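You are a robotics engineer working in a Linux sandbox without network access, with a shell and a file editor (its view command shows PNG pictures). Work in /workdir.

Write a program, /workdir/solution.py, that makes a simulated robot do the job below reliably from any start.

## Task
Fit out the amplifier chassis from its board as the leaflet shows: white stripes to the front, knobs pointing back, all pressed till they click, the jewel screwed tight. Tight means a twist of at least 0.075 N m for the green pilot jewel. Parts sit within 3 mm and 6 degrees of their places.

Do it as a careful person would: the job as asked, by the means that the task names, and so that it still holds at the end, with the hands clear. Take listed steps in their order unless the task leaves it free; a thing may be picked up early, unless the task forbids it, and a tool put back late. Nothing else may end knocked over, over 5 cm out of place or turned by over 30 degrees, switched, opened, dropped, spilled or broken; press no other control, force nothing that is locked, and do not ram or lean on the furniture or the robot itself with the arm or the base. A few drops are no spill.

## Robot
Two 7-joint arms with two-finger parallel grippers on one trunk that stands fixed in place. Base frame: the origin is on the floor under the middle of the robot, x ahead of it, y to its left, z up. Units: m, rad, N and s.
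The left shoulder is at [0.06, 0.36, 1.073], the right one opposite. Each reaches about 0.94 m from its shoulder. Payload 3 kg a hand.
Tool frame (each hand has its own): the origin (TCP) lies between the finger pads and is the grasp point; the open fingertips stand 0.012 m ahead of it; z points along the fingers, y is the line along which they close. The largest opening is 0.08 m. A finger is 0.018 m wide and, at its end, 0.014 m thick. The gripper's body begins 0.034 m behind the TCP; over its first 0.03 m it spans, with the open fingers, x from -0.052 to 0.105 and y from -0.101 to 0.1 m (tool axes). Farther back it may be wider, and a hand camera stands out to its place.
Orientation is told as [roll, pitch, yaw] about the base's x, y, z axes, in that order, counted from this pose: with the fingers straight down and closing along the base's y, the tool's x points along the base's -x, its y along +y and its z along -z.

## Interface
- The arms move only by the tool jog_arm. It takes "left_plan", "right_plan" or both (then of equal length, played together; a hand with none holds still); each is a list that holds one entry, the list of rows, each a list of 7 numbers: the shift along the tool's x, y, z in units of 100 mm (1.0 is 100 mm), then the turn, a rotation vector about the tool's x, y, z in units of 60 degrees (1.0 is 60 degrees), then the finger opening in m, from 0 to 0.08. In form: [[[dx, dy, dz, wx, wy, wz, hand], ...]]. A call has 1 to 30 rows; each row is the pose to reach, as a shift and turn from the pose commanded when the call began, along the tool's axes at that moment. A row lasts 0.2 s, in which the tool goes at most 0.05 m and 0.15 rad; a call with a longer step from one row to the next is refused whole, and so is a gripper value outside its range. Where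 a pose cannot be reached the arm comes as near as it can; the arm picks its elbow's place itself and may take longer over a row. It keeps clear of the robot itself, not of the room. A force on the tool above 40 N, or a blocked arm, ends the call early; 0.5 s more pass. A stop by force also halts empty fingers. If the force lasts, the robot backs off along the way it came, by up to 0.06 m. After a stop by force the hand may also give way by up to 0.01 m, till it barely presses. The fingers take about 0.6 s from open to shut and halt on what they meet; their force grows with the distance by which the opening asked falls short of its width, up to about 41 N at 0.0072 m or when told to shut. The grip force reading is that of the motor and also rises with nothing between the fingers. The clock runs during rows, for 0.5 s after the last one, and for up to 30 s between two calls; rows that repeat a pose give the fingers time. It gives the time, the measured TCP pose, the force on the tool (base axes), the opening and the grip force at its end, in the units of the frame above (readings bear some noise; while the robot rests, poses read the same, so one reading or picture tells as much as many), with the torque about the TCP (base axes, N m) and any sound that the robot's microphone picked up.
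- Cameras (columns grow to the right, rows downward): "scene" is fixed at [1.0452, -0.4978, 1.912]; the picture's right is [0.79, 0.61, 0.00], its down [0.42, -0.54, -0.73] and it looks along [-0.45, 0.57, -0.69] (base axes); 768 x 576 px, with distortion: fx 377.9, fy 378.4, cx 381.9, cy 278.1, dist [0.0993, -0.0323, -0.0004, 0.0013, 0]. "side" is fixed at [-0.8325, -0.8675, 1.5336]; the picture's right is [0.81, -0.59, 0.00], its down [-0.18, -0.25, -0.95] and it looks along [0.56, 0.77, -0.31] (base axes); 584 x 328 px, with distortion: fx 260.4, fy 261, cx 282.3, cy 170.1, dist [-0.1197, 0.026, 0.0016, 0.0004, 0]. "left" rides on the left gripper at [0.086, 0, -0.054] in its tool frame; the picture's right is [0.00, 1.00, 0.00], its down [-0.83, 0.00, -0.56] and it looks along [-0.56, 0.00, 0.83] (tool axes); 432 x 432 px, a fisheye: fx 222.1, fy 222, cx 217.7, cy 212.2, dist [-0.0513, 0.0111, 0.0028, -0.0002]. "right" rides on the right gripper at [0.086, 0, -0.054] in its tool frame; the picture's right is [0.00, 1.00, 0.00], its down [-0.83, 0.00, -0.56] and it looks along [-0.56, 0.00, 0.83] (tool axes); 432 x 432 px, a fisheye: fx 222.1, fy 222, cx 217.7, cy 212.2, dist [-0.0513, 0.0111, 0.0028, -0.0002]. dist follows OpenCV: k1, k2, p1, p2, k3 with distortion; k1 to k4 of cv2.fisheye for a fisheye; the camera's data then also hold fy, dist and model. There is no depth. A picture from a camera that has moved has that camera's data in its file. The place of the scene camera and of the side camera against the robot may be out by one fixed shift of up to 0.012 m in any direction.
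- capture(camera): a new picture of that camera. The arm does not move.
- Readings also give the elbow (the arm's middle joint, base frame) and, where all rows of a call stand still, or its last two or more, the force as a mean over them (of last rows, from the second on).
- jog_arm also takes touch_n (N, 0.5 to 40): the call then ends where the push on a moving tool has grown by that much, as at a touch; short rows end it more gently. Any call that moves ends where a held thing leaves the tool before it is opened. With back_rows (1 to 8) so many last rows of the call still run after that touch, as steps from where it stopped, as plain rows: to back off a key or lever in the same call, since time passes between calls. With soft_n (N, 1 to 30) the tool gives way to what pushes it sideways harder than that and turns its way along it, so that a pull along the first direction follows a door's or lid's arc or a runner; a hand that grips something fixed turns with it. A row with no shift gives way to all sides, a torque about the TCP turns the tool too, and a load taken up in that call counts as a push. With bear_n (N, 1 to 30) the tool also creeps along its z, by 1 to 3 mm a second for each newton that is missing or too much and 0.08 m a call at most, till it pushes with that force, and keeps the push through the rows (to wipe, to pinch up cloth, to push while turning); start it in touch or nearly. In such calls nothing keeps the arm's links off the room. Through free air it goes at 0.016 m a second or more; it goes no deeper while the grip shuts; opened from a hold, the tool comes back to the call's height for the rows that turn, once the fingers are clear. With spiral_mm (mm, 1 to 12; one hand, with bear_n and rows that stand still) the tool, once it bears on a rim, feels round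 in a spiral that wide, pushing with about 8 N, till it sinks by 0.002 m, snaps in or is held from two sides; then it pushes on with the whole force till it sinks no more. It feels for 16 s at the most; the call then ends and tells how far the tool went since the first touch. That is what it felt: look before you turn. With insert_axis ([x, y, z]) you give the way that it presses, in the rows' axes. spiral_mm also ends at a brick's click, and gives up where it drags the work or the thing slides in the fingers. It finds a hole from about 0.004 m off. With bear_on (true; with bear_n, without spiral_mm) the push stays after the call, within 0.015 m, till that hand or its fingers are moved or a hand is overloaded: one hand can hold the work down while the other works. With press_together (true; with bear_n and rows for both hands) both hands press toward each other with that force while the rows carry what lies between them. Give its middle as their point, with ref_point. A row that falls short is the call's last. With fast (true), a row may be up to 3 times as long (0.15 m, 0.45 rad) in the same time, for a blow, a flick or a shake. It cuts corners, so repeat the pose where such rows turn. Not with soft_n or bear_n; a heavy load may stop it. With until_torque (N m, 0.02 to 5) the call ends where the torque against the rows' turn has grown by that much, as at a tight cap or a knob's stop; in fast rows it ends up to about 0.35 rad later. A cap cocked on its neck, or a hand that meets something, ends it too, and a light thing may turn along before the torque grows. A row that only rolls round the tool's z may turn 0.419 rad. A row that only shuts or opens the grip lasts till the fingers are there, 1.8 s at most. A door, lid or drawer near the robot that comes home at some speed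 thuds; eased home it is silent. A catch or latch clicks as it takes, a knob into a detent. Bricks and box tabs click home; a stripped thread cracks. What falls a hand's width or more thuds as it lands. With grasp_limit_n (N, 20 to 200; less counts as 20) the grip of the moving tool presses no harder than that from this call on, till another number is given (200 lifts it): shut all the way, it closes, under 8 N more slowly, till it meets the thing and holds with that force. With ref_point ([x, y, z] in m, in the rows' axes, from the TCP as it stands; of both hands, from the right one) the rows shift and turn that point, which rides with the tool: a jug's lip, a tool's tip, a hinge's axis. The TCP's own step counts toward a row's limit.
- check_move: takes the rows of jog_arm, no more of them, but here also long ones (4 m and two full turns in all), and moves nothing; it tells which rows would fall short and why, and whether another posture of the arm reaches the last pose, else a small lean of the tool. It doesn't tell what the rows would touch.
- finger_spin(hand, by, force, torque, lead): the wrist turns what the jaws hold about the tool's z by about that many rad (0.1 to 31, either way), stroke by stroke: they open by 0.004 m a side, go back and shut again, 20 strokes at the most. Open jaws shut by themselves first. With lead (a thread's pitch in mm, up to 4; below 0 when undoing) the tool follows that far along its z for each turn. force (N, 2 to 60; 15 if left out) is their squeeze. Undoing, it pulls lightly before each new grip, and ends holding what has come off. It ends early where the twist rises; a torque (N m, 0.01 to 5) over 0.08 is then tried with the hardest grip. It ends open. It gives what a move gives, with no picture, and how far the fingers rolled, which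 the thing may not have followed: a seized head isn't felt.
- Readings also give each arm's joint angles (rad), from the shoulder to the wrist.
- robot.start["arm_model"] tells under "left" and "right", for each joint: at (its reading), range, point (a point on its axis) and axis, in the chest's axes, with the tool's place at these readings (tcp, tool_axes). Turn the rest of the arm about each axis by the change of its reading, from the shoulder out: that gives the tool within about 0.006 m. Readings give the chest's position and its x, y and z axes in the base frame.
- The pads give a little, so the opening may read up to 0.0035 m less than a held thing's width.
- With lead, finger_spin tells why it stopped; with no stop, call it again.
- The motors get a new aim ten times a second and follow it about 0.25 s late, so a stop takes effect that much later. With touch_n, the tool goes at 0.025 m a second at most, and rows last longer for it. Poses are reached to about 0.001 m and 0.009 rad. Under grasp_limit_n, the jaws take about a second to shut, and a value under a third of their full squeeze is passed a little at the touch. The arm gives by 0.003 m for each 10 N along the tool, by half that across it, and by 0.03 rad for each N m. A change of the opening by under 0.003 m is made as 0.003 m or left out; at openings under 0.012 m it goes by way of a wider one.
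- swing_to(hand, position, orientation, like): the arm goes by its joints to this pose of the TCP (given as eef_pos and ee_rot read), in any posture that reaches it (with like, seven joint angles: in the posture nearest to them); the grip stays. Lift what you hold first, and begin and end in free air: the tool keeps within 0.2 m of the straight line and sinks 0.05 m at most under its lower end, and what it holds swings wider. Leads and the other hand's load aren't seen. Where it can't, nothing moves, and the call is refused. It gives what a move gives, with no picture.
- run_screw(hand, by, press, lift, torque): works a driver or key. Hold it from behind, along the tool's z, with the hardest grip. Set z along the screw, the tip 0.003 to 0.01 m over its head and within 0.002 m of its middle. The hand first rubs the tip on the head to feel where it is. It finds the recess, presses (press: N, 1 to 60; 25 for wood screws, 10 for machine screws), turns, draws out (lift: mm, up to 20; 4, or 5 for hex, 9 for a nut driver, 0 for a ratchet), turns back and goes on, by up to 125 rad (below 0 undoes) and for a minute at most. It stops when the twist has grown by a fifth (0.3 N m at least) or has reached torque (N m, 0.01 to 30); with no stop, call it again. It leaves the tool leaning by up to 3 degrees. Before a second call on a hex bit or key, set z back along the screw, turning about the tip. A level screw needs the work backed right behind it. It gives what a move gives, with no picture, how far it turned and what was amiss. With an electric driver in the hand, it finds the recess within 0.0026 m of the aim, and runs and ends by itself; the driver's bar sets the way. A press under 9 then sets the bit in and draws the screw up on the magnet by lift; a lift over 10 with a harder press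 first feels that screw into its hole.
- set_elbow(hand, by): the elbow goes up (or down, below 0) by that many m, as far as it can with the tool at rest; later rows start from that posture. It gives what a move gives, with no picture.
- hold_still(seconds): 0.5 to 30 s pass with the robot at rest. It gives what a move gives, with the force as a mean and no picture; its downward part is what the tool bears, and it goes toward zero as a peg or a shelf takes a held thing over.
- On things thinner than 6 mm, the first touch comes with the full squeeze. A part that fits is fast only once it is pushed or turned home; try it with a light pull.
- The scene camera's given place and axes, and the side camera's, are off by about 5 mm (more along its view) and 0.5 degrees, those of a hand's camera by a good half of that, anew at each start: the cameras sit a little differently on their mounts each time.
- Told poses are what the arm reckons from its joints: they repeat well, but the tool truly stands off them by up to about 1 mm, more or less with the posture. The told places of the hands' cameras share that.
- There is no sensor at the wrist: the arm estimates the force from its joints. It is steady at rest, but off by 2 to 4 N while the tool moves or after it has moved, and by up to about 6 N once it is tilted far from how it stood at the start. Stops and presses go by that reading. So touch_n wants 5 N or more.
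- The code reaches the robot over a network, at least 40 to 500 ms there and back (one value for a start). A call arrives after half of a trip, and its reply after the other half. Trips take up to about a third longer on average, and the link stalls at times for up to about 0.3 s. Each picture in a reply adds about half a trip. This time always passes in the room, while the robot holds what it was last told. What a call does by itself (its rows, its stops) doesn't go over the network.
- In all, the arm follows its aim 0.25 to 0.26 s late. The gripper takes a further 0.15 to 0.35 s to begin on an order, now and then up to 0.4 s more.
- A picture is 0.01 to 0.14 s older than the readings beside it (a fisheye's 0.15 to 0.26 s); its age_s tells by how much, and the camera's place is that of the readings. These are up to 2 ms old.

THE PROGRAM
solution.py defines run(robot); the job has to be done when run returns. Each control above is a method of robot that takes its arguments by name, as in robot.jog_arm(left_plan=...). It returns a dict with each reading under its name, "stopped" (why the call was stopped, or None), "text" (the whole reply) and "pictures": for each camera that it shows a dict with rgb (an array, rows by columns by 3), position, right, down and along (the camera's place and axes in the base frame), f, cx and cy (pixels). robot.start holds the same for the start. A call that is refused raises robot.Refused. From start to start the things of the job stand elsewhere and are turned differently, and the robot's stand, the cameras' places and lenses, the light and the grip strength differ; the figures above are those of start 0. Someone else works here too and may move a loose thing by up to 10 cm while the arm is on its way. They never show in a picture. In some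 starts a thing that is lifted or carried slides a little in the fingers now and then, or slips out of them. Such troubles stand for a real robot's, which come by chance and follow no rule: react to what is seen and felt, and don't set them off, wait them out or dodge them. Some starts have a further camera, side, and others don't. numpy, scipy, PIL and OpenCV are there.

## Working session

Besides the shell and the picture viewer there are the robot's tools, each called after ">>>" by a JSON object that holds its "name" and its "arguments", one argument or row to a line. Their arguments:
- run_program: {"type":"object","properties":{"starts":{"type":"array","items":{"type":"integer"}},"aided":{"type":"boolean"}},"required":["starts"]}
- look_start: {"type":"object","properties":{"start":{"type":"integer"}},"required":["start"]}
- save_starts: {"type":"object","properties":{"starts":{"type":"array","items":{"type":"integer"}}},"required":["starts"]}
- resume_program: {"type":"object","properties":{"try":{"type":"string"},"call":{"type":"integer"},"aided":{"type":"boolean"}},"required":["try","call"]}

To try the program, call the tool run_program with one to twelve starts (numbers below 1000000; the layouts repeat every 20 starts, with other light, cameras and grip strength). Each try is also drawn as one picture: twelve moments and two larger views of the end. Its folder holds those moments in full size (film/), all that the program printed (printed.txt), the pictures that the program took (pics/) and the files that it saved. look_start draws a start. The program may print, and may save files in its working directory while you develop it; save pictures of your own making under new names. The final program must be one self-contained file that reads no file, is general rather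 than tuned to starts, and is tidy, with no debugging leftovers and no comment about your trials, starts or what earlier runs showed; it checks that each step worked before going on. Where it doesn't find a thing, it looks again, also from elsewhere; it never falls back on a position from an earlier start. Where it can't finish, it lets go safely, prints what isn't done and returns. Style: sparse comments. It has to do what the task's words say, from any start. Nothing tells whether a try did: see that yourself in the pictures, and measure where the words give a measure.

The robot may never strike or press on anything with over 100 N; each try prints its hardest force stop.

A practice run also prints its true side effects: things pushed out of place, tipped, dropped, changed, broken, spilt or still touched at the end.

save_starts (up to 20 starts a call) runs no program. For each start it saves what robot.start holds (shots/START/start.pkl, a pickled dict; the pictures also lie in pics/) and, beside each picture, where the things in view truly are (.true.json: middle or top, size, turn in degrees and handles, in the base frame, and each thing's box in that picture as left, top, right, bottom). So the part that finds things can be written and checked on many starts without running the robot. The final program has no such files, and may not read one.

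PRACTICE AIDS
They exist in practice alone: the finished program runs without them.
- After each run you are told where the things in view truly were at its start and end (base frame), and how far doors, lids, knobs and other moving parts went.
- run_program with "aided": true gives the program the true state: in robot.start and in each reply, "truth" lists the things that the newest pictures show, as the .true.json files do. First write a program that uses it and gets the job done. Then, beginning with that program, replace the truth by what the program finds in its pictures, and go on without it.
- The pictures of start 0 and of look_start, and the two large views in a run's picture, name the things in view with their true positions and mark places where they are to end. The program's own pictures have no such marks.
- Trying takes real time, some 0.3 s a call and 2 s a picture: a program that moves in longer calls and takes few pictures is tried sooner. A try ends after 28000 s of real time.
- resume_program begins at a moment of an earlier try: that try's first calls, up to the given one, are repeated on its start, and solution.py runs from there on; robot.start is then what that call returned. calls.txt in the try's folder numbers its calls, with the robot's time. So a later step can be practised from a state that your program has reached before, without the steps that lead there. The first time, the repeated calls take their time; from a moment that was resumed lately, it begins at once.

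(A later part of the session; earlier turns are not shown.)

```bash
cd /workdir/dev; for s in 33 34 35 36 37 38; do echo == $s; W=170 ./lg 035_start$s | grep -E 'DROP|>>|FALLEN|hand_over' | grep -v fitted; done
```

```text
== 33
475.6 DROP at [ 723.4 128.9 1060.8] None
480.6 >> the power valve slipped out of the fingers; trying again
692.0 seek #76 (75s) FALLEN [('powerval', [-6641, -9382, -60007], 101, -153)]
692.0 >> FAILED no power valve was found
692.0 seek #76 (0s) FALLEN [('powerval', [-6641, -9382, -60007], 101, -153)]
723.0 seek #79 (0s) FALLEN [('powerval', [-6641, -9382, -60007], 101, -153)]
734.2 DROP at [ 698. 244. 1024.1] None
738.5 >> the filter can slipped out of the fingers; trying again
823.6 seek #92 (52s) FALLEN [('filtecan', [726, 251, 912], 90, -96), ('powerval', [-6641, -9382, -60007], 101, -153)]
878.1 seek #95 (13s) FALLEN [('filtecan', [707, 253, 911], 90, -88), ('powerval', [-6641, -9382, -60007], 101, -153)]
923.2 seek #98 (13s) FALLEN [('filtecan', [686, 254, 911], 90, -85), ('powerval', [-6641, -9382, -60007], 101, -153)]
963.6 seek #101 (12s) FALLEN [('filtecan', [667, 253, 911], 90, -84), ('powerval', [-6641, -9382, -60007], 101, -153)]
1004.8 seek #104 (12s) FALLEN [('filtecan', [649, 254, 911], 90, -84), ('powerval', [-6641, -9382, -60007], 101, -153)]
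1020.9 seek #105 (0s) FALLEN [('filtecan', [649, 254, 911], 90, -84), ('powerval', [-6641, -9382, -60007], 101, -153)]
1031.5 hand_over left tilt 100 grip 28.4 off 8.9 err [ 2.9 0.6 -3.1] truth yaw 2 tilt 90
1057.2 hand_over #108 (1s) right tilt 90 grip 3.0 off 0.0 err [-0.4 -2.9 3.4] truth yaw -48 tilt 0
1057.2 hand_over right tilt 90 grip 3.0 off 0.0 err [-0.4 -1.9 3.4] truth yaw -48 tilt 0
1080.9 hand_over #111 (1s) left tilt 15 grip 50.0 off 0.0 err [-0.1 -3. 3.4] truth yaw -47 tilt 0
1108.0 seek #112 (0s) FALLEN [('powerval', [-6641, -9382, -60007], 101, -153)]
1150.6 seek #121 (0s) FALLEN [('powerval', [-6641, -9382, -60007], 101, -153)]
1185.7 seek #124 (0s) FALLEN [('powerval', [-6641, -9382, -60007], 101, -153)]
1213.5 seek #127 (0s) FALLEN [('powerval', [-6641, -9382, -60007], 101, -153)]
1239.7 seek #130 (0s) FALLEN [('powerval', [-6641, -9382, -60007], 101, -153)]
1267.7 seek #133 (0s) FALLEN [('powerval', [-6641, -9382, -60007], 101, -153)]
1295.8 seek #136 (0s) FALLEN [('powerval', [-6641, -9382, -60007], 101, -153)]
== 34
81.9 DROP at [688.8 -89.3 985.8] None
85.8 >> the jewel slipped out of the fingers; trying again
== 35
88.0 DROP at [ 683.3 -170.9 985.9] None
91.5 >> the jewel slipped out of the fingers; trying again
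715.2 DROP at [ 747.3 25.8 1072. ] None
720.7 >> the shield slipped out of the fingers; trying again
== 36
90.1 DROP at [694. 18. 986.7] None
95.0 >> the jewel slipped out of the fingers; trying again
112.5 seek #18 (5s) FALLEN [('pilotjew', [683, -44, 953], 90, 169)]
127.5 seek #19 (0s) FALLEN [('pilotjew', [683, -44, 953], 90, 169)]
489.6 DROP at [ 824.1 289. 1084.7] None
492.7 >> the power valve slipped out of the fingers; trying again
509.1 seek #42 (9s) FALLEN [('powerval', [889, 327, 906], 106, -34)]
539.1 seek #44 (0s) FALLEN [('powerval', [889, 327, 906], 106, -34)]
582.6 seek #49 (0s) FALLEN [('powerval', [889, 327, 906], 106, -34)]
627.0 seek #55 (0s) FALLEN [('powerval', [889, 327, 906], 106, -35)]
627.0 >> FAILED there is no way to move the power valve
627.0 seek #55 (0s) FALLEN [('powerval', [889, 327, 906], 106, -35)]
660.8 seek #58 (0s) FALLEN [('powerval', [889, 327, 906], 106, -35)]
689.2 seek #61 (0s) FALLEN [('powerval', [889, 327, 906], 106, -35)]
704.5 DROP at [ 747.5 -48.3 1025. ] None
708.8 >> the preamp valve slipped out of the fingers; trying again
721.6 seek #65 (5s) FALLEN [('powerval', [889, 327, 906], 106, -35), ('preamval', [773, -85, 978], 21, -96)]
755.1 seek #68 (0s) FALLEN [('powerval', [889, 327, 906], 106, -35)]
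782.6 seek #71 (0s) FALLEN [('powerval', [889, 327, 906], 106, -35)]
813.0 seek #74 (0s) FALLEN [('powerval', [889, 327, 906], 106, -35)]
822.0 DROP at [ 748.7 -105.3 1068.4] None
826.0 >> the shield slipped out of the fingers; trying again
840.5 seek #78 (7s) FALLEN [('powerval', [889, 327, 906], 106, -35), ('valveshi', [754, -166, 917], 90, 169)]
885.5 seek #81 (0s) FALLEN [('powerval', [890, 327, 906], 106, -35), ('valveshi', [754, -166, 917], 90, 169)]
915.5 seek #84 (0s) FALLEN [('powerval', [890, 327, 906], 106, -35), ('valveshi', [754, -166, 917], 90, 169)]
920.5 seek #85 (0s) FALLEN [('powerval', [890, 327, 906], 106, -35), ('valveshi', [754, -166, 917], 90, 169)]
930.9 hand_over right tilt -89 grip 32.0 off 0.0 err [ 0.4 0.7 -0.9] truth yaw 258 tilt 90
959.1 hand_over #88 (1s) left tilt 90 grip 3.0 off 0.0 err [-0.2 -0.5 -0. ] truth yaw 168 tilt 1
959.1 hand_over left tilt 90 grip 3.0 off 0.0 err [-0.2 -0.5 -0. ] truth yaw 168 tilt 1
985.7 hand_over #91 (1s) right tilt 15 grip 52.0 off 0.0 err [-0. -0.1 0.1] truth yaw 168 tilt 1
1003.5 seek #92 (0s) FALLEN [('powerval', [890, 327, 906], 106, -35)]
== 37
358.7 DROP at [685. 258.1 993.2] None
362.4 >> the knob slipped out of the fingers; trying again
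418.3 DROP at [684.5 68.6 993.2] None
422.9 >> the knob slipped out of the fingers; trying again
== 38
518.0 DROP at [ 748. 146.8 1034.3] None
522.4 >> the rectifier slipped out of the fingers; trying again
717.4 seek #76 (69s) FALLEN [('rectival', [773, 72, 958], 92, 154)]
717.4 >> FAILED there is no way to move the rectifier
717.4 seek #76 (0s) FALLEN [('rectival', [773, 72, 958], 92, 154)]
734.5 DROP at [ 690.2 291.8 1008.2] None
738.2 >> the filter can slipped out of the fingers; trying again
754.5 seek #80 (6s) FALLEN [('filtecan', [665, 271, 911], 90, -55), ('rectival', [773, 72, 958], 92, 154)]
763.1 seek #81 (0s) FALLEN [('filtecan', [665, 271, 911], 90, -55), ('rectival', [773, 72, 958], 92, 154)]
772.9 hand_over left tilt -90 grip 46.0 off 6.0 err [-0.2 -0.7 -0.2] truth yaw 36 tilt 90
796.5 hand_over #84 (1s) right tilt 90 grip 17.0 off 0.0 err [0.7 0.8 1.6] truth yaw 38 tilt 0
796.5 hand_over right tilt 90 grip 17.0 off 0.0 err [0.7 0.8 1.6] truth yaw 38 tilt 0
821.7 hand_over #87 (1s) left tilt 15 grip 50.0 off 0.0 err [-1. 0.5 2.2] truth yaw 37 tilt 0
846.9 seek #88 (0s) FALLEN [('rectival', [773, 72, 958], 92, 154)]
883.6 seek #93 (0s) FALLEN [('rectival', [773, 72, 958], 92, 154)]
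922.0 seek #99 (0s) FALLEN [('rectival', [773, 72, 958], 92, 154)]
956.9 seek #102 (0s) FALLEN [('rectival', [773, 72, 958], 92, 154)]
987.5 seek #105 (0s) FALLEN [('rectival', [773, 72, 958], 92, 154)]
1000.1 DROP at [ 825.5 -282.3 1010.9] None
1003.2 >> the preamp valve slipped out of the fingers; trying again
1019.9 seek #109 (4s) FALLEN [('rectival', [773, 72, 958], 92, 154), ('preamval', [883, -264, 890], 91, 0)]
1019.9 >> FAILED there is no way to move the preamp valve
1019.9 seek #109 (0s) FALLEN [('rectival', [773, 72, 958], 92, 154), ('preamval', [883, -264, 890], 91, 0)]
1065.5 seek #112 (0s) FALLEN [('rectival', [773, 73, 958], 92, 154), ('preamval', [883, -264, 890], 91, 0)]
1095.6 seek #115 (0s) FALLEN [('rectival', [773, 73, 958], 92, 154), ('preamval', [883, -264, 890], 91, 0)]
```

```bash
cd /workdir/dev; cat p5_scene.py
```

```text
# ---------------------------------------------------------------- what stands where

CELL = 0.0015
MAP = plan_grid(0.33, 0.75, CELL)
MARGINS = (0.0015, 0.003, 0.006, 0.009, 0.012)
SURE, LIKELY, GONE = 0.74, 0.56, 0.5        # bounds on a part's likeness


def levels(points):
    """Heights of deck, board or bench under points of the chassis frame."""
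    return np.select([inside(points, (0, 0), DECK), inside(np.abs(points), *CORNER_BLOCKS), inside(points, *BOARD)],
                     [0, BOARD_LEVEL + 0.009, BOARD_LEVEL], BENCH_LEVEL)


def cells(points):
    return np.clip(np.rint((points[..., :2] - MAP[0, 0, :2]) / CELL), 0, np.subtract(MAP.shape[:2], 1)).astype(int)


class Relief:
    """A height map of things to keep clear of."""

    def __init__(self, chassis, heights, balks):
        self.chassis, self.grown, self.balks = chassis, {0: np.float32(heights)}, balks

    def gaps(self, points, margin):
        """How far the points are over all that lies within the margin of them."""
        if margin not in self.grown:
            disc = cv2.getStructuringElement(cv2.MORPH_ELLIPSE, (2 * round(margin / CELL) + 1,) * 2)
            self.grown[margin] = cv2.dilate(self.grown[0], disc)
        points = self.chassis.local(points)
        return points[..., 2] - self.grown[margin][tuple(np.moveaxis(cells(points), -1, 0))]

    def room(self, poses, opening):
        """The widest margin that the hand keeps at each pose."""
        tips, room = np.vstack(fingers(opening)), np.zeros(len(poses))
        left = np.arange(len(poses))
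        for margin in MARGINS:
            for shape, above in ((tips, 0.001), (PALM, margin)):
                if len(left):
                    left = left[self.gaps(placed(poses[left], shape), margin).min(-1) > above]
            room[left] = margin
        for balk in self.balks:
            room[(np.linalg.norm(poses[:, :3] - balk[:3], axis=1) < 0.06) & (np.abs(wrap(poses - balk)[:, 3:]) < rad(17)).all(1)] = 0
        return room

    def rise(self, poses, shape):
        """How far each pose has to go up for the shape to pass freely."""
        return np.maximum(0.014 - self.gaps(placed(poses, shape), 0.006).min(-1), 0)

    def route(self, arm, goal, shape):
        """Stations to the goal: up, across and down, bowed toward the robot where that is lower or easier to reach."""
        way, best = goal - arm.pose, None
        count = int(max(np.linalg.norm(way[:3]) / 0.028, np.linalg.norm(way[3:]) / 0.12)) + 1
        shares = np.linspace(0, 1, 3 * count + 1)
        paces = [shares, shares ** 3, 1 - (1 - shares) ** 3][:3 if abs(way[4]) > rad(30) else 1]
        for bow, pace in product((0, 0.03, 0.06, 0.1), paces):
            line = arm.pose + np.outer(shares, way)
            line[:, 4] = arm.pose[4] + pace * way[4]
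            line[:, 0] -= np.minimum(bow * np.abs(np.sin(np.pi * shares)) ** 0.7, self.chassis.local(line[:, :3])[:, 0].clip(-0.08) + 0.08)
            rise = self.rise(line, shape)
            floor = (line[:, 2] + rise)[rise > 0].max(initial=line[:, 2].min())
            line[:, 2] = np.maximum(line[:, 2], floor)
            cost = floor + 0.4 * bow + 10 * max(0, 0.012 - arm.reach(line[1:]).min()) + (0.008 - arm.reach(line)).clip(0).mean()
            if best is None or cost < best[0]:
                best = cost, line[::3]
        first, *line = best[1]
        return ([first, first] if first[2] > arm.pose[2] else []) + line + ([line[-1], goal] if line[-1][2] > goal[2] + 1e-6 else [])


class Scene:
    def __init__(self, chassis):
        self.chassis, self.leaflet = chassis, None
        self.parts = [Part(kind) for kind, _, _ in STEPS]
        self.cups = []        # tops of the valves' cups and of the shields' pegs
        self.marks = []
        self.bare = []        # views of the place with the parts masked out
        self.balks = []       # poses that a hand failed to get to

    def strayed(self):
        return [part for part in self.parts if not part.known and part.seat is not None]

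    def loose(self, kind):
        parts = [part for part in self.parts if part.kind is kind and part.known and not part.fitted]
        return sorted(parts, key=lambda part: apart(part.seat, self.chassis.origin))

    def follow(self, view):
        """The board can slide on the bench, with all that is on it."""
        slid = drift(view, self.chassis, self.marks)
        if slid is not None:
            old, new = self.chassis, Frame(self.chassis.origin + [*slid[:2] / 2, 0], self.chassis.yaw + slid[2] / 3)
            for part in self.parts:
                if part.known:
                    part.seat = new.world(old.local(part.seat))
            self.chassis = new

    def relief(self, *without, clutter=True):
        heights = levels(MAP)
        for centre, half, top in TRANSFORMERS:
            heights[inside(MAP, centre, half)] = top
        if clutter:
            behind = MAP[..., 0] - BOARD[0][0] - BOARD[1][0]
            heights[behind > 0.055] = BENCH_LEVEL + 0.09
            heights[(behind > 0.13) | ((behind > 0.055) & (np.abs(MAP[..., 1]) > BOARD[1][1] + 0.04))] = BENCH_LEVEL + 0.25
        if clutter and self.leaflet:
            depth, width, height = LEAFLET
            points = self.leaflet.local(self.chassis.world(MAP))
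            panel = BENCH_LEVEL + height * np.minimum(points[..., 0] / depth + 0.52, 1)
            heights = np.where(inside(points, (0.02, 0), (depth / 2 + 0.022, width / 2)), np.maximum(heights, panel), heights)
        discs = ([(*p, OCTAL_TOP, 0.017) for p in OCTALS] + [(*p, NOVAL_TOP, 0.0125) for p in NOVALS]
                 + [(*p, 0.014, 0.004) for p in SHAFTS] + [(*PILOT, 0.010, 0.007)] + [(*cup, cup[2] - BOARD_LEVEL + 0.002) for cup in self.cups])
        for part in self.parts:
            if part.known and part not in without:
                kind, lean = part.kind, np.hypot(*part.axis[:2])
                ends = np.linspace(lean * kind.radius / 2 - kind.pins, kind.height - lean * kind.radius / 2, 20)
                discs += [(*p, kind.radius) for p in self.chassis.local(part.seat + np.outer(ends, part.axis) + lean * kind.radius * UP)]
        tops = np.full(heights.shape, -1, np.float32)
        for *centre, top, radius in sorted(discs, key=lambda disc: disc[2]):
            cv2.circle(tops, cells(np.array(centre))[::-1].tolist(), round(radius / CELL), top, -1)
        return Relief(self.chassis, np.maximum(heights, tops), self.balks)

    def rests(self, part):
        """Free places where the part can stand."""
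        kind = part.kind
        if kind.cup:
            spots = [cup for cup in self.cups if abs(cup[2] - BOARD_LEVEL - kind.cup) < 0.0005]
        else:
            spots = ([(PILOT[0], y, 0) for y in (-0.005, 0.025, 0.055)]
                     + [(x, side * y, BOARD_LEVEL) for x in (-0.085, -0.05) for y in (0.26, 0.32) for side in (1, -1)])
        spots = self.chassis.world(np.reshape(spots, (-1, 3)))
        return spots[self.relief(part).gaps(spots, kind.radius + 0.006) > -0.003]

    def standing(self, kind, spots):
        """Upright poses at those spots, and in the places meant for that kind."""
        places = [(*place, height + kind.travel / 2) for other, place, height in STEPS
                  if other is kind and within(spots, place, 0.004).any()]
        seats = self.chassis.world(np.vstack([spots + np.outer(levels(spots) + kind.cup, UP), *places]))
        return seats, np.tile(UP, (len(seats), 1))

    def lying(self, kind, spots):
        """Poses on its side, resting on whatever is highest to either side of its middle."""
        angles = rad(np.arange(0, 360, 15))
        middles = np.repeat(self.chassis.world(spots) * [1, 1, 0], len(angles), 0)
        ways = np.tile(ring(UP, angles), (len(spots), 1))
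        offsets = np.linspace(-0.45, 0.45, 6) * kind.height
        relief = self.relief(*(part for part in self.parts if part.known and part.upright), clutter=False)
        ground = -relief.gaps(middles[:, None] + offsets[:, None] * ways[:, None], 0.003)
        a, b = np.array(list(product(range(3), range(3, 6)))).T
        slopes = (ground[:, b] - ground[:, a]) / (offsets[b] - offsets[a])
        heights = ground[:, a] - slopes * offsets[a]
        highest = np.arange(len(ground)), heights.argmax(1)
        axes = unit(ways + np.outer(slopes[highest], UP))
        return middles + np.outer(heights[highest] + kind.radius, UP) - axes * kind.height / 2, axes

    def masked(self, views, *but):
        bodies = [outline(p.kind, p.seat, p.axis) for p in self.parts if p.known and p not in but]
        return [view.without(bodies) for view in views]

    def read_mark(self, part, views):
        if part.kind.keyed and part.upright:
            part.readings += [read_turn(part.kind, view, part.seat, UP) for view in views]

    def check(self, views):
        """Loose parts that the views should show and do not are no longer known."""
        for part in self.parts:
            if part.known and not part.fitted:
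                pose = part.seat[None], part.axis[None]
                clear = [v for v, m in zip(views, self.masked(views, part)) if evidence(part.kind, m, *pose)[2] > 0.7
                         and np.linalg.norm(v.eye - part.seat) < 0.26 and not self.screened(v, part)]
                if clear and refine(part.kind, clear, part.seat, part.axis, 0.0015 * np.eye(3), rounds=4, count=60, colour_weight=1)[0] < GONE:
                    part.known = False

    def screened(self, view, part):
        ray = self.chassis.local(np.linspace(part.seat + 0.004 * UP, view.eye, 40))
        return (ray[:, 2] < levels(ray)).any() or any((inside(ray, c, h) & (ray[:, 2] < top)).any() for c, h, top in TRANSFORMERS)

    def candidates(self, kind, views, spots, count):
        """(score, seat, axis), best first. What looked like such a part while none was there counts for less."""
        found = []
        for spot, _ in hunt(kind, views, *self.standing(kind, spots), count + 2):
            score, seat, _ = refine(kind, views, spot, UP, 0.002 * np.eye(3)[:3 if self.bare else 2], colour_weight=1)
            found.append((score, np.r_[seat[:2], spot[2]] if abs(seat[2] - spot[2]) < 0.0025 else seat, UP))
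        if self.bare:
            found += [locate(kind, views, *pose) for pose in hunt(kind, views, *self.lying(kind, spots), count + 6)]
        for k, (score, seat, axis) in enumerate(found if self.bare else ()):
            nearest = sorted(self.bare, key=lambda view: np.linalg.norm(view.eye - seat))[:4]
            found[k] = score - likeness(kind, nearest, seat[None], axis[None], 1)[0] / 2, seat, axis
        return sorted(found, key=lambda candidate: -candidate[0])

    def search(self, views, centre, half, least=SURE):
        """Looks for the parts that are not known within a rectangle of the chassis frame; gives the doubtful finds."""
        spots = plan_grid(*half, 0.004).reshape(-1, 3) + [*centre, 0]
        spots, doubtful = spots[inside(spots, np.add(BOARD[0], (-0.02, 0)), np.add(BOARD[1], (0.07, 0.09)))], []
        for kind in (CAN, POWER, RECTIFIER, SHIELD, KNOB, JEWEL, PREAMP):
            missing = [part for part in self.parts if part.kind is kind and not part.known]
            if not (missing and len(spots)):
                continue
            for score, seat, axis in self.candidates(kind, self.masked(views), spots, len(missing)):
                middle = seat + axis * kind.height / 2
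                if not missing or any(apart(part.middle, middle) < 0.9 * (kind.radius + part.kind.radius) for part in self.parts
                                      if part.known and not (part.fitted and (kind, part.kind) == (SHIELD, PREAMP))):
                    continue
                if score > least:
                    missing[-1].put(seat, axis, views)
                    self.read_mark(missing.pop(), views)
                elif score > LIKELY:
                    doubtful.append((score, self.chassis.local(middle)[:2]))
        return doubtful
```

```bash
cd /workdir/dev; W=200 ./lg 035_start36 485 630; echo; W=200 ./lg 035_start38 510 720; W=200 ./lg 035_start38 995 1025; cat /tmp/d3.py; cat h.py
```

```text
489.6 DROP at [ 824.1 289. 1084.7] None
492.7 >> the power valve slipped out of the fingers; trying again
509.1 check #42 (0s) strayed [('power valve', 'err [ -1.2 -75.6 105.2] truth yaw -20 tilt 0')]
509.1 search ['power valve']
509.1 found power valve [852. 321.7 917.2] [0.95, 0.14, -0.29] err [-1.5 -0. 0.4] truth yaw 56 tilt 106
509.1 search #42 (8s) missing [] doubtful []
509.1 seek #42 (9s) FALLEN [('powerval', [889, 327, 906], 106, -34)]
509.1 plan #42 (0s) power valve [824.9 365.5 909.9] left take/put/tilt/turn [76. 95. 5. 0.] rest [824.9 365.5 909.9] mark -19 0.55
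520.4 take power valve #43 [824.6 365.2 979.9][76 5 0] err [-0.4 0.2 0.4] truth yaw -20 tilt 0 est -18.7 w 0.55
528.3 set_down 
530.3 inspect #44 (0s) tilt 5.0 grip 70.0 err [ 0.6 -1.3 1. ] truth yaw -1 tilt 0
533.1 bring #44 (1s) home [824.9 365.5 979.9][95 5 0] chassis [764.9 50.1 943.9] 0.13
536.2 . l {'touch_n': 6} [824.6 365.7 979.9] [1.2, 1.4, 1.0] 0.0315 T
539.1 seek #44 (0s) FALLEN [('powerval', [889, 327, 906], 106, -34)]
555.0 plan #47 (1s) power valve [824.6 365.7 909.9] left take/put/tilt/turn [ 70. 100. 10. 30.] rest [824.9 365.5 909.9] mark -0 0.68
563.7 take power valve #48 [824.4 366.4 979.9][70 10 0] err [-0.6 0.4 0.4] truth yaw -1 tilt 0 est -0.1 w 0.68
571.4 set_down 
574.8 inspect #49 (0s) tilt 10.0 grip 70.0 err [-0.2 0.8 0.3] truth yaw 30 tilt 0
576.6 bring #49 (1s) home [824.9 365.5 979.9][100 10 0] chassis [764.9 50.1 943.9] 0.13
579.7 . l {'touch_n': 6} [824.6 365.3 979.8] [0.3, -0.3, 0.6] 0.0297 T
582.6 seek #49 (0s) FALLEN [('powerval', [889, 327, 906], 106, -34)]
595.5 plan #52 (1s) power valve [824.6 365.3 909.9] left take/put/tilt/turn [66. 35. 20. 0.] rest None mark 31 1.17
601.9 take power valve #53 [824.8 365.8 979.9][66 20 0] err [-0.2 0.8 0.4] truth yaw 31 tilt 0 est 31.5 w 1.50
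614.0 inspect #54 (0s) tilt 20.0 grip 70.0 err [0.2 0.1 0.5] truth yaw 0 tilt 0
615.7 bring #54 (0s) home [ 815.3 90.1 1027.9][35 20 0] chassis [764.9 50. 943.9] 0.14 truth [764.5 50. 943. ] 0.0
618.1 . l {'touch_n': 6} [ 815.3 90.6 1033.4] [0.3, 0.0, 0.7] 0.0311 T
623.1 . l {'touch_n': 30} [ 816. 90.1 1027.5] [0.0, 0.1, 2.7] 0.0311 heard: snap T
627.0 confirm #55 (0s) power valve err [-0.7 0.1 0.4] truth yaw 0 tilt 0 est 0.6 w 0.33
627.0 >> fitted power valve
627.0 seek #55 (0s) FALLEN [('powerval', [889, 327, 906], 106, -35)]
627.0 lift !! power valve [851.8 321.6 917.2] [0.95, 0.14, -0.29] {'least': 0.003}
627.0 lift #55 (1s) no
627.0 drag !! power valve [851.8 321.6 917.2] [0.95, 0.14, -0.29] {}
627.0 way_out #55 (1s) none
627.0 drag #55 (1s) no
627.0 lift !! power valve [851.8 321.6 917.2] [0.95, 0.14, -0.29] {'least': 0.0015}
627.0 lift #55 (1s) no
627.0 make_room !! power valve [851.8 321.6 917.2] [0.95, 0.14, -0.29] {}
627.0 make_room #55 (2s) no
627.0 >> FAILED there is no way to move the power valve
627.0 seek #55 (0s) FALLEN [('powerval', [889, 327, 906], 106, -35)]
627.0 plan #55 (0s) rectifier [750. 289.6 909.9] left take/put/tilt/turn [-13. 15. 0. 0.] rest None mark -28 0.69

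510.1 take rectifier #46 [751.2 289. 959. ][-18 0 0] err [ 1.2 -1. -0.5] truth yaw -30 tilt 0 est -29.5 w 1.35
518.0 DROP at [ 748. 146.8 1034.3] None
522.4 >> the rectifier slipped out of the fingers; trying again
537.8 check #49 (0s) strayed [('rectifier', 'err [-24.7 75.2 53.8] truth yaw 244 tilt 92')]
537.8 search ['rectifier']
537.8 search #49 (9s) missing ['rectifier'] doubtful [(np.float64(0.69), '[770. 67.2 943. ]')]
559.1 check #52 (0s) strayed [('rectifier', 'err [-24.7 75.2 53.8] truth yaw 244 tilt 92')]
559.1 search ['rectifier']
559.1 search #52 (9s) missing ['rectifier'] doubtful [(np.float64(0.68), '[770.9 68.4 943. ]')]
576.3 check #55 (0s) strayed [('rectifier', 'err [-24.7 75.2 53.8] truth yaw 244 tilt 92')]
576.3 search ['rectifier']
576.3 search #55 (6s) missing ['rectifier'] doubtful [(np.float64(0.62), '[770.2 67.6 943. ]')]
599.3 check #58 (0s) strayed [('rectifier', 'err [-24.7 75.2 53.8] truth yaw 244 tilt 92')]
599.3 search ['rectifier']
599.3 search #58 (6s) missing ['rectifier'] doubtful []
614.6 check #61 (0s) strayed [('rectifier', 'err [-24.7 75.2 53.8] truth yaw 244 tilt 92')]
614.6 search ['rectifier']
614.6 search #61 (6s) missing ['rectifier'] doubtful []
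639.8 check #64 (0s) strayed [('rectifier', 'err [-24.7 75.2 53.8] truth yaw 244 tilt 92')]
639.8 search ['rectifier']
639.8 search #64 (6s) missing ['rectifier'] doubtful []
655.7 check #67 (0s) strayed [('rectifier', 'err [-24.7 75.2 53.8] truth yaw 244 tilt 92')]
655.7 search ['rectifier']
655.7 search #67 (6s) missing ['rectifier'] doubtful []
677.0 check #70 (0s) strayed [('rectifier', 'err [-24.7 75.2 53.8] truth yaw 244 tilt 92')]
677.0 search ['rectifier']
677.0 search #70 (6s) missing ['rectifier'] doubtful []
694.7 check #73 (0s) strayed [('rectifier', 'err [-24.7 75.2 53.8] truth yaw 244 tilt 92')]
694.7 search ['rectifier']
694.7 search #73 (6s) missing ['rectifier'] doubtful []
717.4 search ['rectifier']
717.4 found rectifier [786.2 97.2 955.5] [-0.45, -0.89, 0.04] err [ 0.8 0.7 -1.3] truth yaw 244 tilt 92
717.4 search #76 (2s) missing [] doubtful []
717.4 seek #76 (69s) FALLEN [('rectival', [773, 72, 958], 92, 154)]
717.4 lift !! rectifier [786.2 97.2 955.5] [-0.45, -0.89, 0.04] {'least': 0.003}
717.4 lift #76 (1s) no
717.4 drag !! rectifier [786.2 97.2 955.5] [-0.45, -0.89, 0.04] {}
717.4 way_out #76 (1s) none
717.4 drag #76 (1s) no
717.4 lift !! rectifier [786.2 97.2 955.5] [-0.45, -0.89, 0.04] {'least': 0.0015}
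717.4 lift #76 (1s) no
717.4 make_room !! rectifier [786.2 97.2 955.5] [-0.45, -0.89, 0.04] {}
717.4 make_room #76 (1s) no
717.4 >> FAILED there is no way to move the rectifier
717.4 seek #76 (0s) FALLEN [('rectival', [773, 72, 958], 92, 154)]
717.4 plan #76 (0s) filter can [750.2 364. 909. ] left take/put/tilt/turn [47. 20. 20. 0.] rest None mark 27 0.78
1000.1 DROP at [ 825.5 -282.3 1010.9] None
1003.2 >> the preamp valve slipped out of the fingers; trying again
1019.9 check #109 (0s) strayed [('preamp valve', 'err [-57.6 -18.3 107.3] truth yaw 90 tilt 91')]
1019.9 search ['preamp valve']
1019.9 found preamp valve [ 885.7 -247. 885.7] [-0.27, -0.82, 0.51] err [-2.2 1.9 5.1] truth yaw 90 tilt 91
1019.9 search #109 (4s) missing [] doubtful []
1019.9 seek #109 (4s) FALLEN [('rectival', [773, 72, 958], 92, 154), ('preamval', [883, -264, 890], 91, 0)]
1019.9 lift !! preamp valve [ 885.7 -247. 885.7] [-0.27, -0.82, 0.51] {'least': 0.003}
1019.9 lift #109 (1s) no
1019.9 drag !! preamp valve [ 885.7 -247. 885.7] [-0.27, -0.82, 0.51] {}
1019.9 way_out #109 (2s) none
1019.9 drag #109 (2s) no
1019.9 lift !! preamp valve [ 885.7 -247. 885.7] [-0.27, -0.82, 0.51] {'least': 0.0015}
1019.9 lift #109 (1s) no
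1019.9 make_room !! preamp valve [ 885.7 -247. 885.7] [-0.27, -0.82, 0.51] {}
1019.9 make_room #109 (8s) no
1019.9 >> FAILED there is no way to move the preamp valve
1019.9 seek #109 (0s) FALLEN [('rectival', [773, 72, 958], 92, 154), ('preamval', [883, -264, 890], 91, 0)]
1019.9 plan #109 (0s) shield [ 750.4 -171.6 895. ] right take/put/tilt/turn [ 55. 35. 5. 340.] rest None mark 0 0.00
import sys; sys.path.insert(0,'/workdir/dev')
from h import *
from multiprocessing import Pool
class Done(Exception): pass
def remedy(s,p):
    j=Job.__new__(Job); j.arms=arms0(); j.scene=s
    def travel(arm,pose): raise Done(f'{arm.side} {(pose[:3]*1000).round()} {np.degrees(pose[3:]).round()}')
    def carry(part,leg): raise Done(f'{part.kind.name} to {(leg.rest*1000).round()}')
    j.travel=travel; j.carry=carry
    for name,r in (('lift',partial(j.lift,least=ROOMY)),('drag',j.drag),('tight',partial(j.lift,least=0.0015)),('room',j.make_room)):
        try: r(p)
        except Done as e: return f'{name} {e}'
    return f'NONE way {j.way_out(p,s.relief(p))}'
def one(f):
    s,_=restore(f); p=next((p for p in s.parts if p.known and not p.upright),None)
    return f'{f[-10:-8]}/{f[-6:-3]} {p.kind.name} mid {(p.middle*1000).round()} {p.axis.round(1)} -> {remedy(s,p)}'
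if __name__=='__main__':
    fs=[]
    for d in sorted(glob.glob('/workdir/runs/027*')):
        seen=[]
        for f in sorted(glob.glob(d+'/u*.pk')):
            s,_=restore(f); p=next((p for p in s.parts if p.known and not p.upright),None)
            if p and p.kind.name not in seen: seen.append(p.kind.name); fs.append(f)
    print('\n'.join(Pool(2).map(one,fs,1)))
import pickle,glob,os,sys,time
src=''.join(open(f'/workdir/dev/{n}.py').read() for n in ('p1_model','p3_camera','p4_parts','p2_arm','p5_scene','p6_job'))
open('/tmp/sol.py','w').write(src); sys.path.insert(0,'/tmp'); import sol as _m; globals().update({k:v for k,v in _m.__dict__.items() if not k.startswith('__')})
from PIL import Image
np.set_printoptions(precision=2,suppress=True,linewidth=160)
RUNS=[d for d in sorted(glob.glob('/workdir/runs/01[23]_start*')) if os.path.exists(d+'/s_right5.pkl')]
class Stub:
    def __init__(s,r): s.start=r
    def capture(s,camera): return s.start
def mk(r,side,cam):
    a=Arm(Stub(r),side); a.camera=cam; v=a.look(); v.pose,v.r,v.side=a.measured(),r,side; v.p=v.pose[:3]; v.R=tool_axes(v.pose)
    return v
def ld(f,cams):
    r=pickle.load(open(f,'rb')); side=list(r['pictures'])[0]
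    return mk(r,side,cams[side])
def zero(): return {'left':Camera(),'right':Camera()}
def calib(d):
    o,y,m=pickle.load(open(d+'/calib.pk','rb')); cams={s:Camera(m[s]) for s in m}; ch=Frame(o,y)
    sv=[ld(f'{d}/s_{s}{k}.pkl',cams) for s in m for k in range(6)]
    balance([v for v in sv if v.p[2]<1.1],ch)
    return ch,cams,sv
def tile(ims,cols,out='/tmp/m.png'):
    ims=[np.clip(i,0,255).astype(np.uint8) for i in ims]; ims=[np.dstack([i]*3) if i.ndim==2 else i for i in ims]
    h=max(i.shape[0] for i in ims); w=max(i.shape[1] for i in ims); M=np.zeros((h*((len(ims)+cols-1)//cols),w*cols,3),np.uint8)
    for k,i in enumerate(ims): M[(k//cols)*h:(k//cols)*h+i.shape[0],(k%cols)*w:(k%cols)*w+i.shape[1]]=i
    Image.fromarray(M).save(out)
NAMES = {JEWEL: 'green pilot jewel', KNOB: 'oxblood pointer knob', POWER: 'tall power valve', RECTIFIER: 'brown-based rectifier valve', CAN: 'blue filter can', PREAMP: 'small preamp valve', SHIELD: 'valve shield'}
KINDS={n:k for k,n in NAMES.items()}; BYNAME={k.name:k for k in NAMES}
def true_parts(r):
    return [(KINDS[t['name']],np.array([*t['centre'][:2],t['foot_top_z'][1]-KINDS[t['name']].height]),wrap(rad(t['yaw']+90)),t['tilt']) for t in r['truth'] if t['name'] in KINDS]
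def restore(f):
    o,y,leaf,cups,marks,parts,cams=pickle.load(open(f,'rb')); s=Scene(Frame(o,y)); s.leaflet=leaf and Frame(*leaf); s.cups=cups; s.marks=socket_marks()+marks
    s.parts=[Part(BYNAME[n],*rest[:4],0,rest[4]) for n,*rest in parts]
    return s,{'left':Camera(*cams[0]),'right':Camera(*cams[1])}
def arms0():
    r=pickle.load(open('/workdir/shots/0/start.pkl','rb')); return [Arm(Stub(r),s) for s in ('left','right')]
def overlay(k,v,seat,axis,size=110,zoom=3):
    fl,ri,_=skin(k); to=v.eye-seat; up=to@axis; fr=unit(to-up*axis); out=to@fr; sd=np.cross(axis,fr)
    P=[]
    for r,h,sg,n0,n1,_ in fl.T:
        c=(r-n1*(up-h)/n0)/out
        if abs(c)<1: P.append(seat+h*axis+r*(c*fr+sg*np.sqrt(1-c*c)*sd))
    for r,h,a,b0,b1,n0,n1 in ri.T:
        if max(b0*(out*np.cos(a)-r)+b1*(up-h),n0*(out*np.cos(a)-r)+n1*(up-h))>0: P.append(seat+h*axis+r*(np.cos(a)*fr+np.sin(a)*sd))
    uv=v.project(np.array(P)); c=uv.mean(0); size=max(size,1.15*np.ptp(uv,axis=0).max()); z=330/size
    M=np.array([[-z,0,165+z*c[0]],[0,-z,165+z*c[1]]]); im=cv2.warpAffine(np.clip(v.rgb*1.3,0,255).astype(np.uint8),M,(330,330),flags=cv2.INTER_CUBIC)
    for p in uv: cv2.circle(im,tuple((M@[*p,1]).round().astype(int)),1,(255,0,0),-1)
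    return im
```

View /workdir/runs/035_start38/film.png

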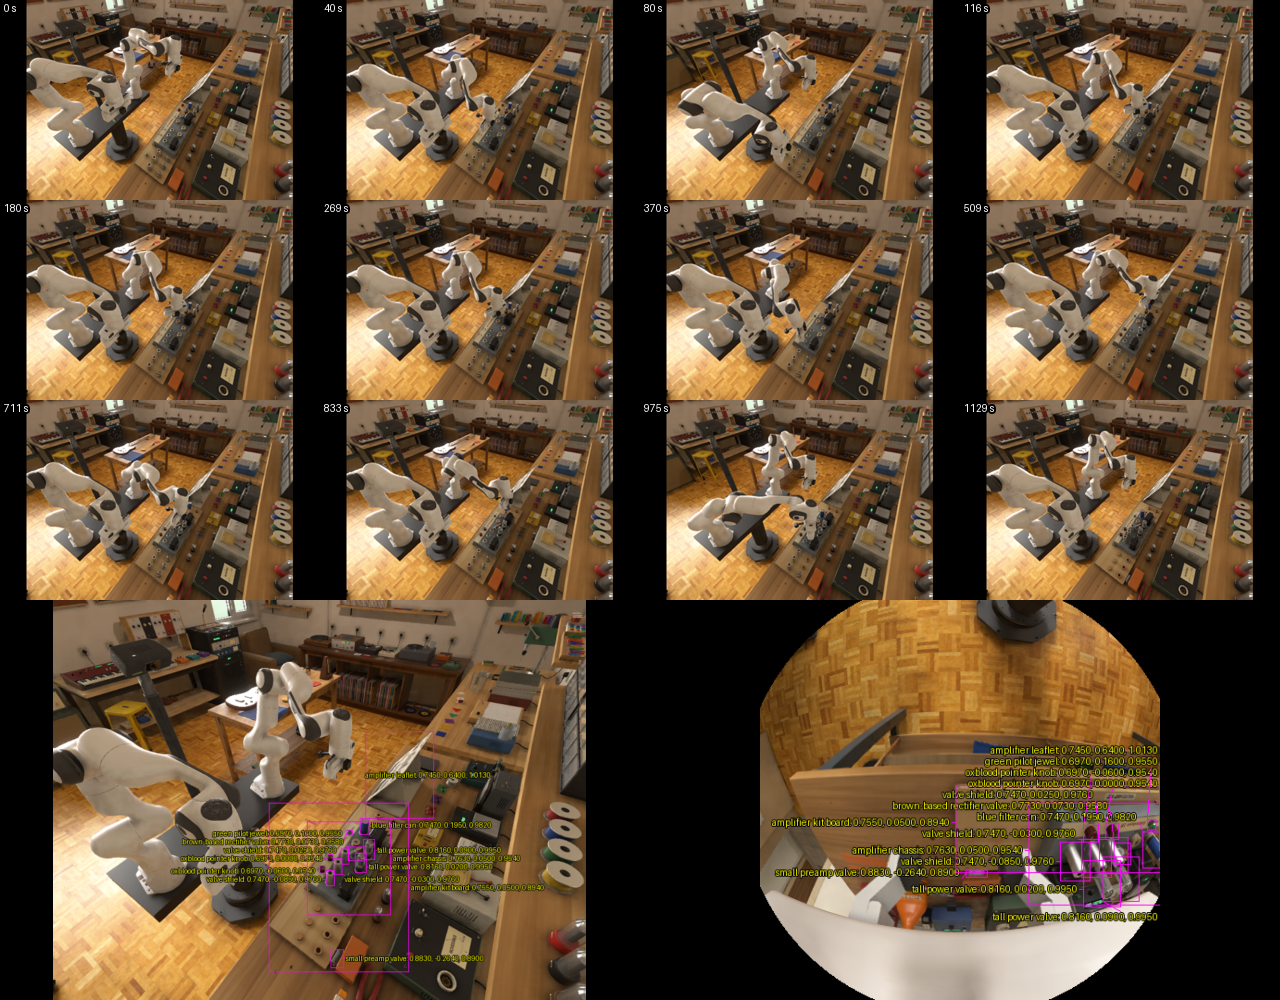

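```bash
cd /workdir/runs; grep -l -i -E 'slipped|left the tool|leaves the tool|left the' */printed.txt */log.txt 2>/dev/null | tr '\n' ' '; echo; for d in 027_start*; do echo $d $(grep -c DROP $d/log.txt) $(grep -c 'slipped' $d/log.txt); done; grep -h -B3 slipped 027_start*/log.txt | cut -c1-200 | head -70
```

```text
012_start3/printed.txt 013_start5/log.txt 013_start6/log.txt 027_start20/log.txt 027_start21/log.txt 027_start22/log.txt 027_start23/log.txt 027_start24/log.txt 027_start25/log.txt 027_start26/log.txt 027_start27/log.txt 027_start28/log.txt 027_start29/log.txt 027_start30/log.txt 027_start31/log.txt 035_start33/log.txt 035_start34/log.txt 035_start35/log.txt 035_start36/log.txt 035_start37/log.txt 035_start38/log.txt 
027_start20 3 3
027_start21 3 3
027_start22 3 3
027_start23 3 3
027_start24 3 3
027_start25 3 5
027_start26 3 3
027_start27 3 3
027_start28 4 5
027_start29 3 3
027_start30 3 4
027_start31 3 3
 341.3 plan #22 (0s) knob [681.3 364.9 894.9] left take/put/tilt/turn [20. 45. 20. -0.] rest None mark -25 0.60
 347.7 take knob #23 [680.2 364.4 911.4][20 20  0] err [ 0.2 -0.6 -0.1] truth yaw -25 tilt 0 est -24.6 w 0.77
 353.8   DROP at [683.7 258.3 993.6] None
 357.9 >> the knob slipped out of the fingers; trying again
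--
 500.2 plan #40 (1s) power valve [826.6 289.3 908.9] left take/put/tilt/turn [-71. -55.  20.  -0.] rest None mark -16 0.93
 502.7 take power valve #41 [826.6 289.6 978.9][-71  20   0] err [ 0.6  0.6 -0.6] truth yaw -18 tilt 0 est -16.2 w 0.96
 509.8   DROP at [ 781.1  262.4 1059.4] None
 513.6 >> the power valve slipped out of the fingers; trying again
--
 584.9 plan #50 (0s) preamp valve [ 826.  -171.9  904.9] right take/put/tilt/turn [ 50.  30.   5. 340.] rest None mark 0 0.00
 593.8 take preamp valve #51 [ 825.8 -172.   936.9][50  5  0] err [ 0.8  0.  -0.6] truth yaw 0 tilt 0
 600.6   DROP at [ 768.3  -98.4 1023.6] None
 604.6 >> the preamp valve slipped out of the fingers; trying again
--
 329.6 plan #22 (0s) knob [680.4 363.9 894.4] left take/put/tilt/turn [20. 45. 20. -0.] rest None mark -25 0.65
 334.3 take knob #23 [679.9 363.7 910.9][20 20  0] err [-0.1 -1.3 -0.6] truth yaw -25 tilt 0 est -24.7 w 0.83
 339.7   DROP at [684.  257.9 992. ] None
 343.5 >> the knob slipped out of the fingers; trying again
--
 437.1 plan #37 (1s) power valve [825.1 288.5 908.4] left take/put/tilt/turn [-67. -35.  20.   0.] rest None mark -32 0.92
 441.3 take power valve #38 [825.3 287.4 978.4][-67  20   0] err [-0.7 -1.6 -1.1] truth yaw -32 tilt 0 est -31.5 w 1.18
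 447.8   DROP at [ 780.1  260.2 1059.3] None
 451.1 >> the power valve slipped out of the fingers; trying again
--
 520.0 plan #47 (0s) preamp valve [ 824.7 -172.4  904.4] right take/put/tilt/turn [ 50.  30.   5. 340.] rest None mark 0 0.00
 528.4 take preamp valve #48 [ 824.9 -172.3  936.4][50  5  0] err [-0.1 -0.3 -1.1] truth yaw 0 tilt 0
 534.5   DROP at [ 767.   -98.1 1023.4] None
 538.2 >> the preamp valve slipped out of the fingers; trying again
--
 334.0 plan #22 (0s) knob [679.9 364.5 895. ] left take/put/tilt/turn [ 0. 25. 15.  0.] rest None mark -25 0.66
 340.2 take knob #23 [679.  364.9 911.5][ 0 15  0] err [-1.  -0.1  0. ] truth yaw -25 tilt 0 est -24.3 w 0.89
 346.4   DROP at [683.2 257.6 993.8] None
 350.5 >> the knob slipped out of the fingers; trying again
--
 456.9 plan #37 (1s) power valve [824.8 290.  909. ] left take/put/tilt/turn [-70. -55.  20.   0.] rest None mark -15 0.99
 459.6 take power valve #38 [824.5 289.5 979. ][-70  20   0] err [-0.5 -0.5 -0.5] truth yaw -16 tilt 0 est -15.5 w 0.99
 467.2   DROP at [ 779.8  263.  1060.1] None
 470.9 >> the power valve slipped out of the fingers; trying again
--
 544.8 plan #47 (0s) preamp valve [ 825.1 -172.6  905. ] right take/put/tilt/turn [ 50.  30.   5. 340.] rest None mark 0 0.00
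 556.3 take preamp valve #48 [ 825.  -172.7  937. ][50  5  0] err [ 0.  -0.7 -0.5] truth yaw 0 tilt 0
 563.2   DROP at [ 766.6  -98.3 1023.8] None
 567.3 >> the preamp valve slipped out of the fingers; trying again
--
 349.2 plan #22 (0s) knob [680.8 365.  895. ] left take/put/tilt/turn [19. 45. 20.  0.] rest None mark -26 0.57
 356.6 take knob #23 [680.7 365.  911.5][19 20  0] err [ 0.7 -0.  -0. ] truth yaw -25 tilt 0 est -24.7 w 0.75
 362.9   DROP at [684.6 258.4 993.2] None
 367.1 >> the knob slipped out of the fingers; trying again
--
 478.6 plan #37 (1s) power valve [825.7 290.5 909. ] left take/put/tilt/turn [-56.   5.  20.   0.] rest None mark -61 0.37
 481.1 take power valve #38 [825.8 290.1 979. ][-56  20   0] err [ 0.8  0.1 -0.5] truth yaw -63 tilt 0 est -62.0 w 1.18
 489.0   DROP at [ 780.3  263.  1060. ] None
 492.9 >> the power valve slipped out of the fingers; trying again
--
 563.7 plan #47 (0s) preamp valve [ 825.2 -171.9  905. ] right take/put/tilt/turn [ 50.  30.   5. 340.] rest None mark 0 0.00
 574.2 take preamp valve #48 [ 825.1 -172.1  937. ][50  5  0] err [ 0.1 -0.1 -0.5] truth yaw 0 tilt 0
 581.2   DROP at [ 767.6  -98.6 1024.1] None
 585.3 >> the preamp valve slipped out of the fingers; trying again
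--
 321.3 plan #22 (0s) knob [681.1 365.  895.1] left take/put/tilt/turn [15. 40. 15. -0.] rest None mark -25 0.64
 326.9 take knob #23 [680.7 365.  911.6][15 15  0] err [ 0.7 -0.   0.1] truth yaw -25 tilt 0 est -24.6 w 0.86
 332.2   DROP at [685.2 258.5 993.4] None
 335.9 >> the knob slipped out of the fingers; trying again
--
 648.1 plan #81 (0s) rectifier [748.8 287.6 909.1] left take/put/tilt/turn [-20.  10.   0.   0.] rest None mark -30 0.69
 654.1 take rectifier #82 [748.5 287.6 959.1][-20   0   0] err [ 0.5 -0.4 -0.4] truth yaw -30 tilt 0 est -29.3 w 1.57
 661.0   DROP at [ 747.5  241.2 1034.4] None
 663.9 >> the rectifier slipped out of the fingers; trying again
--
```

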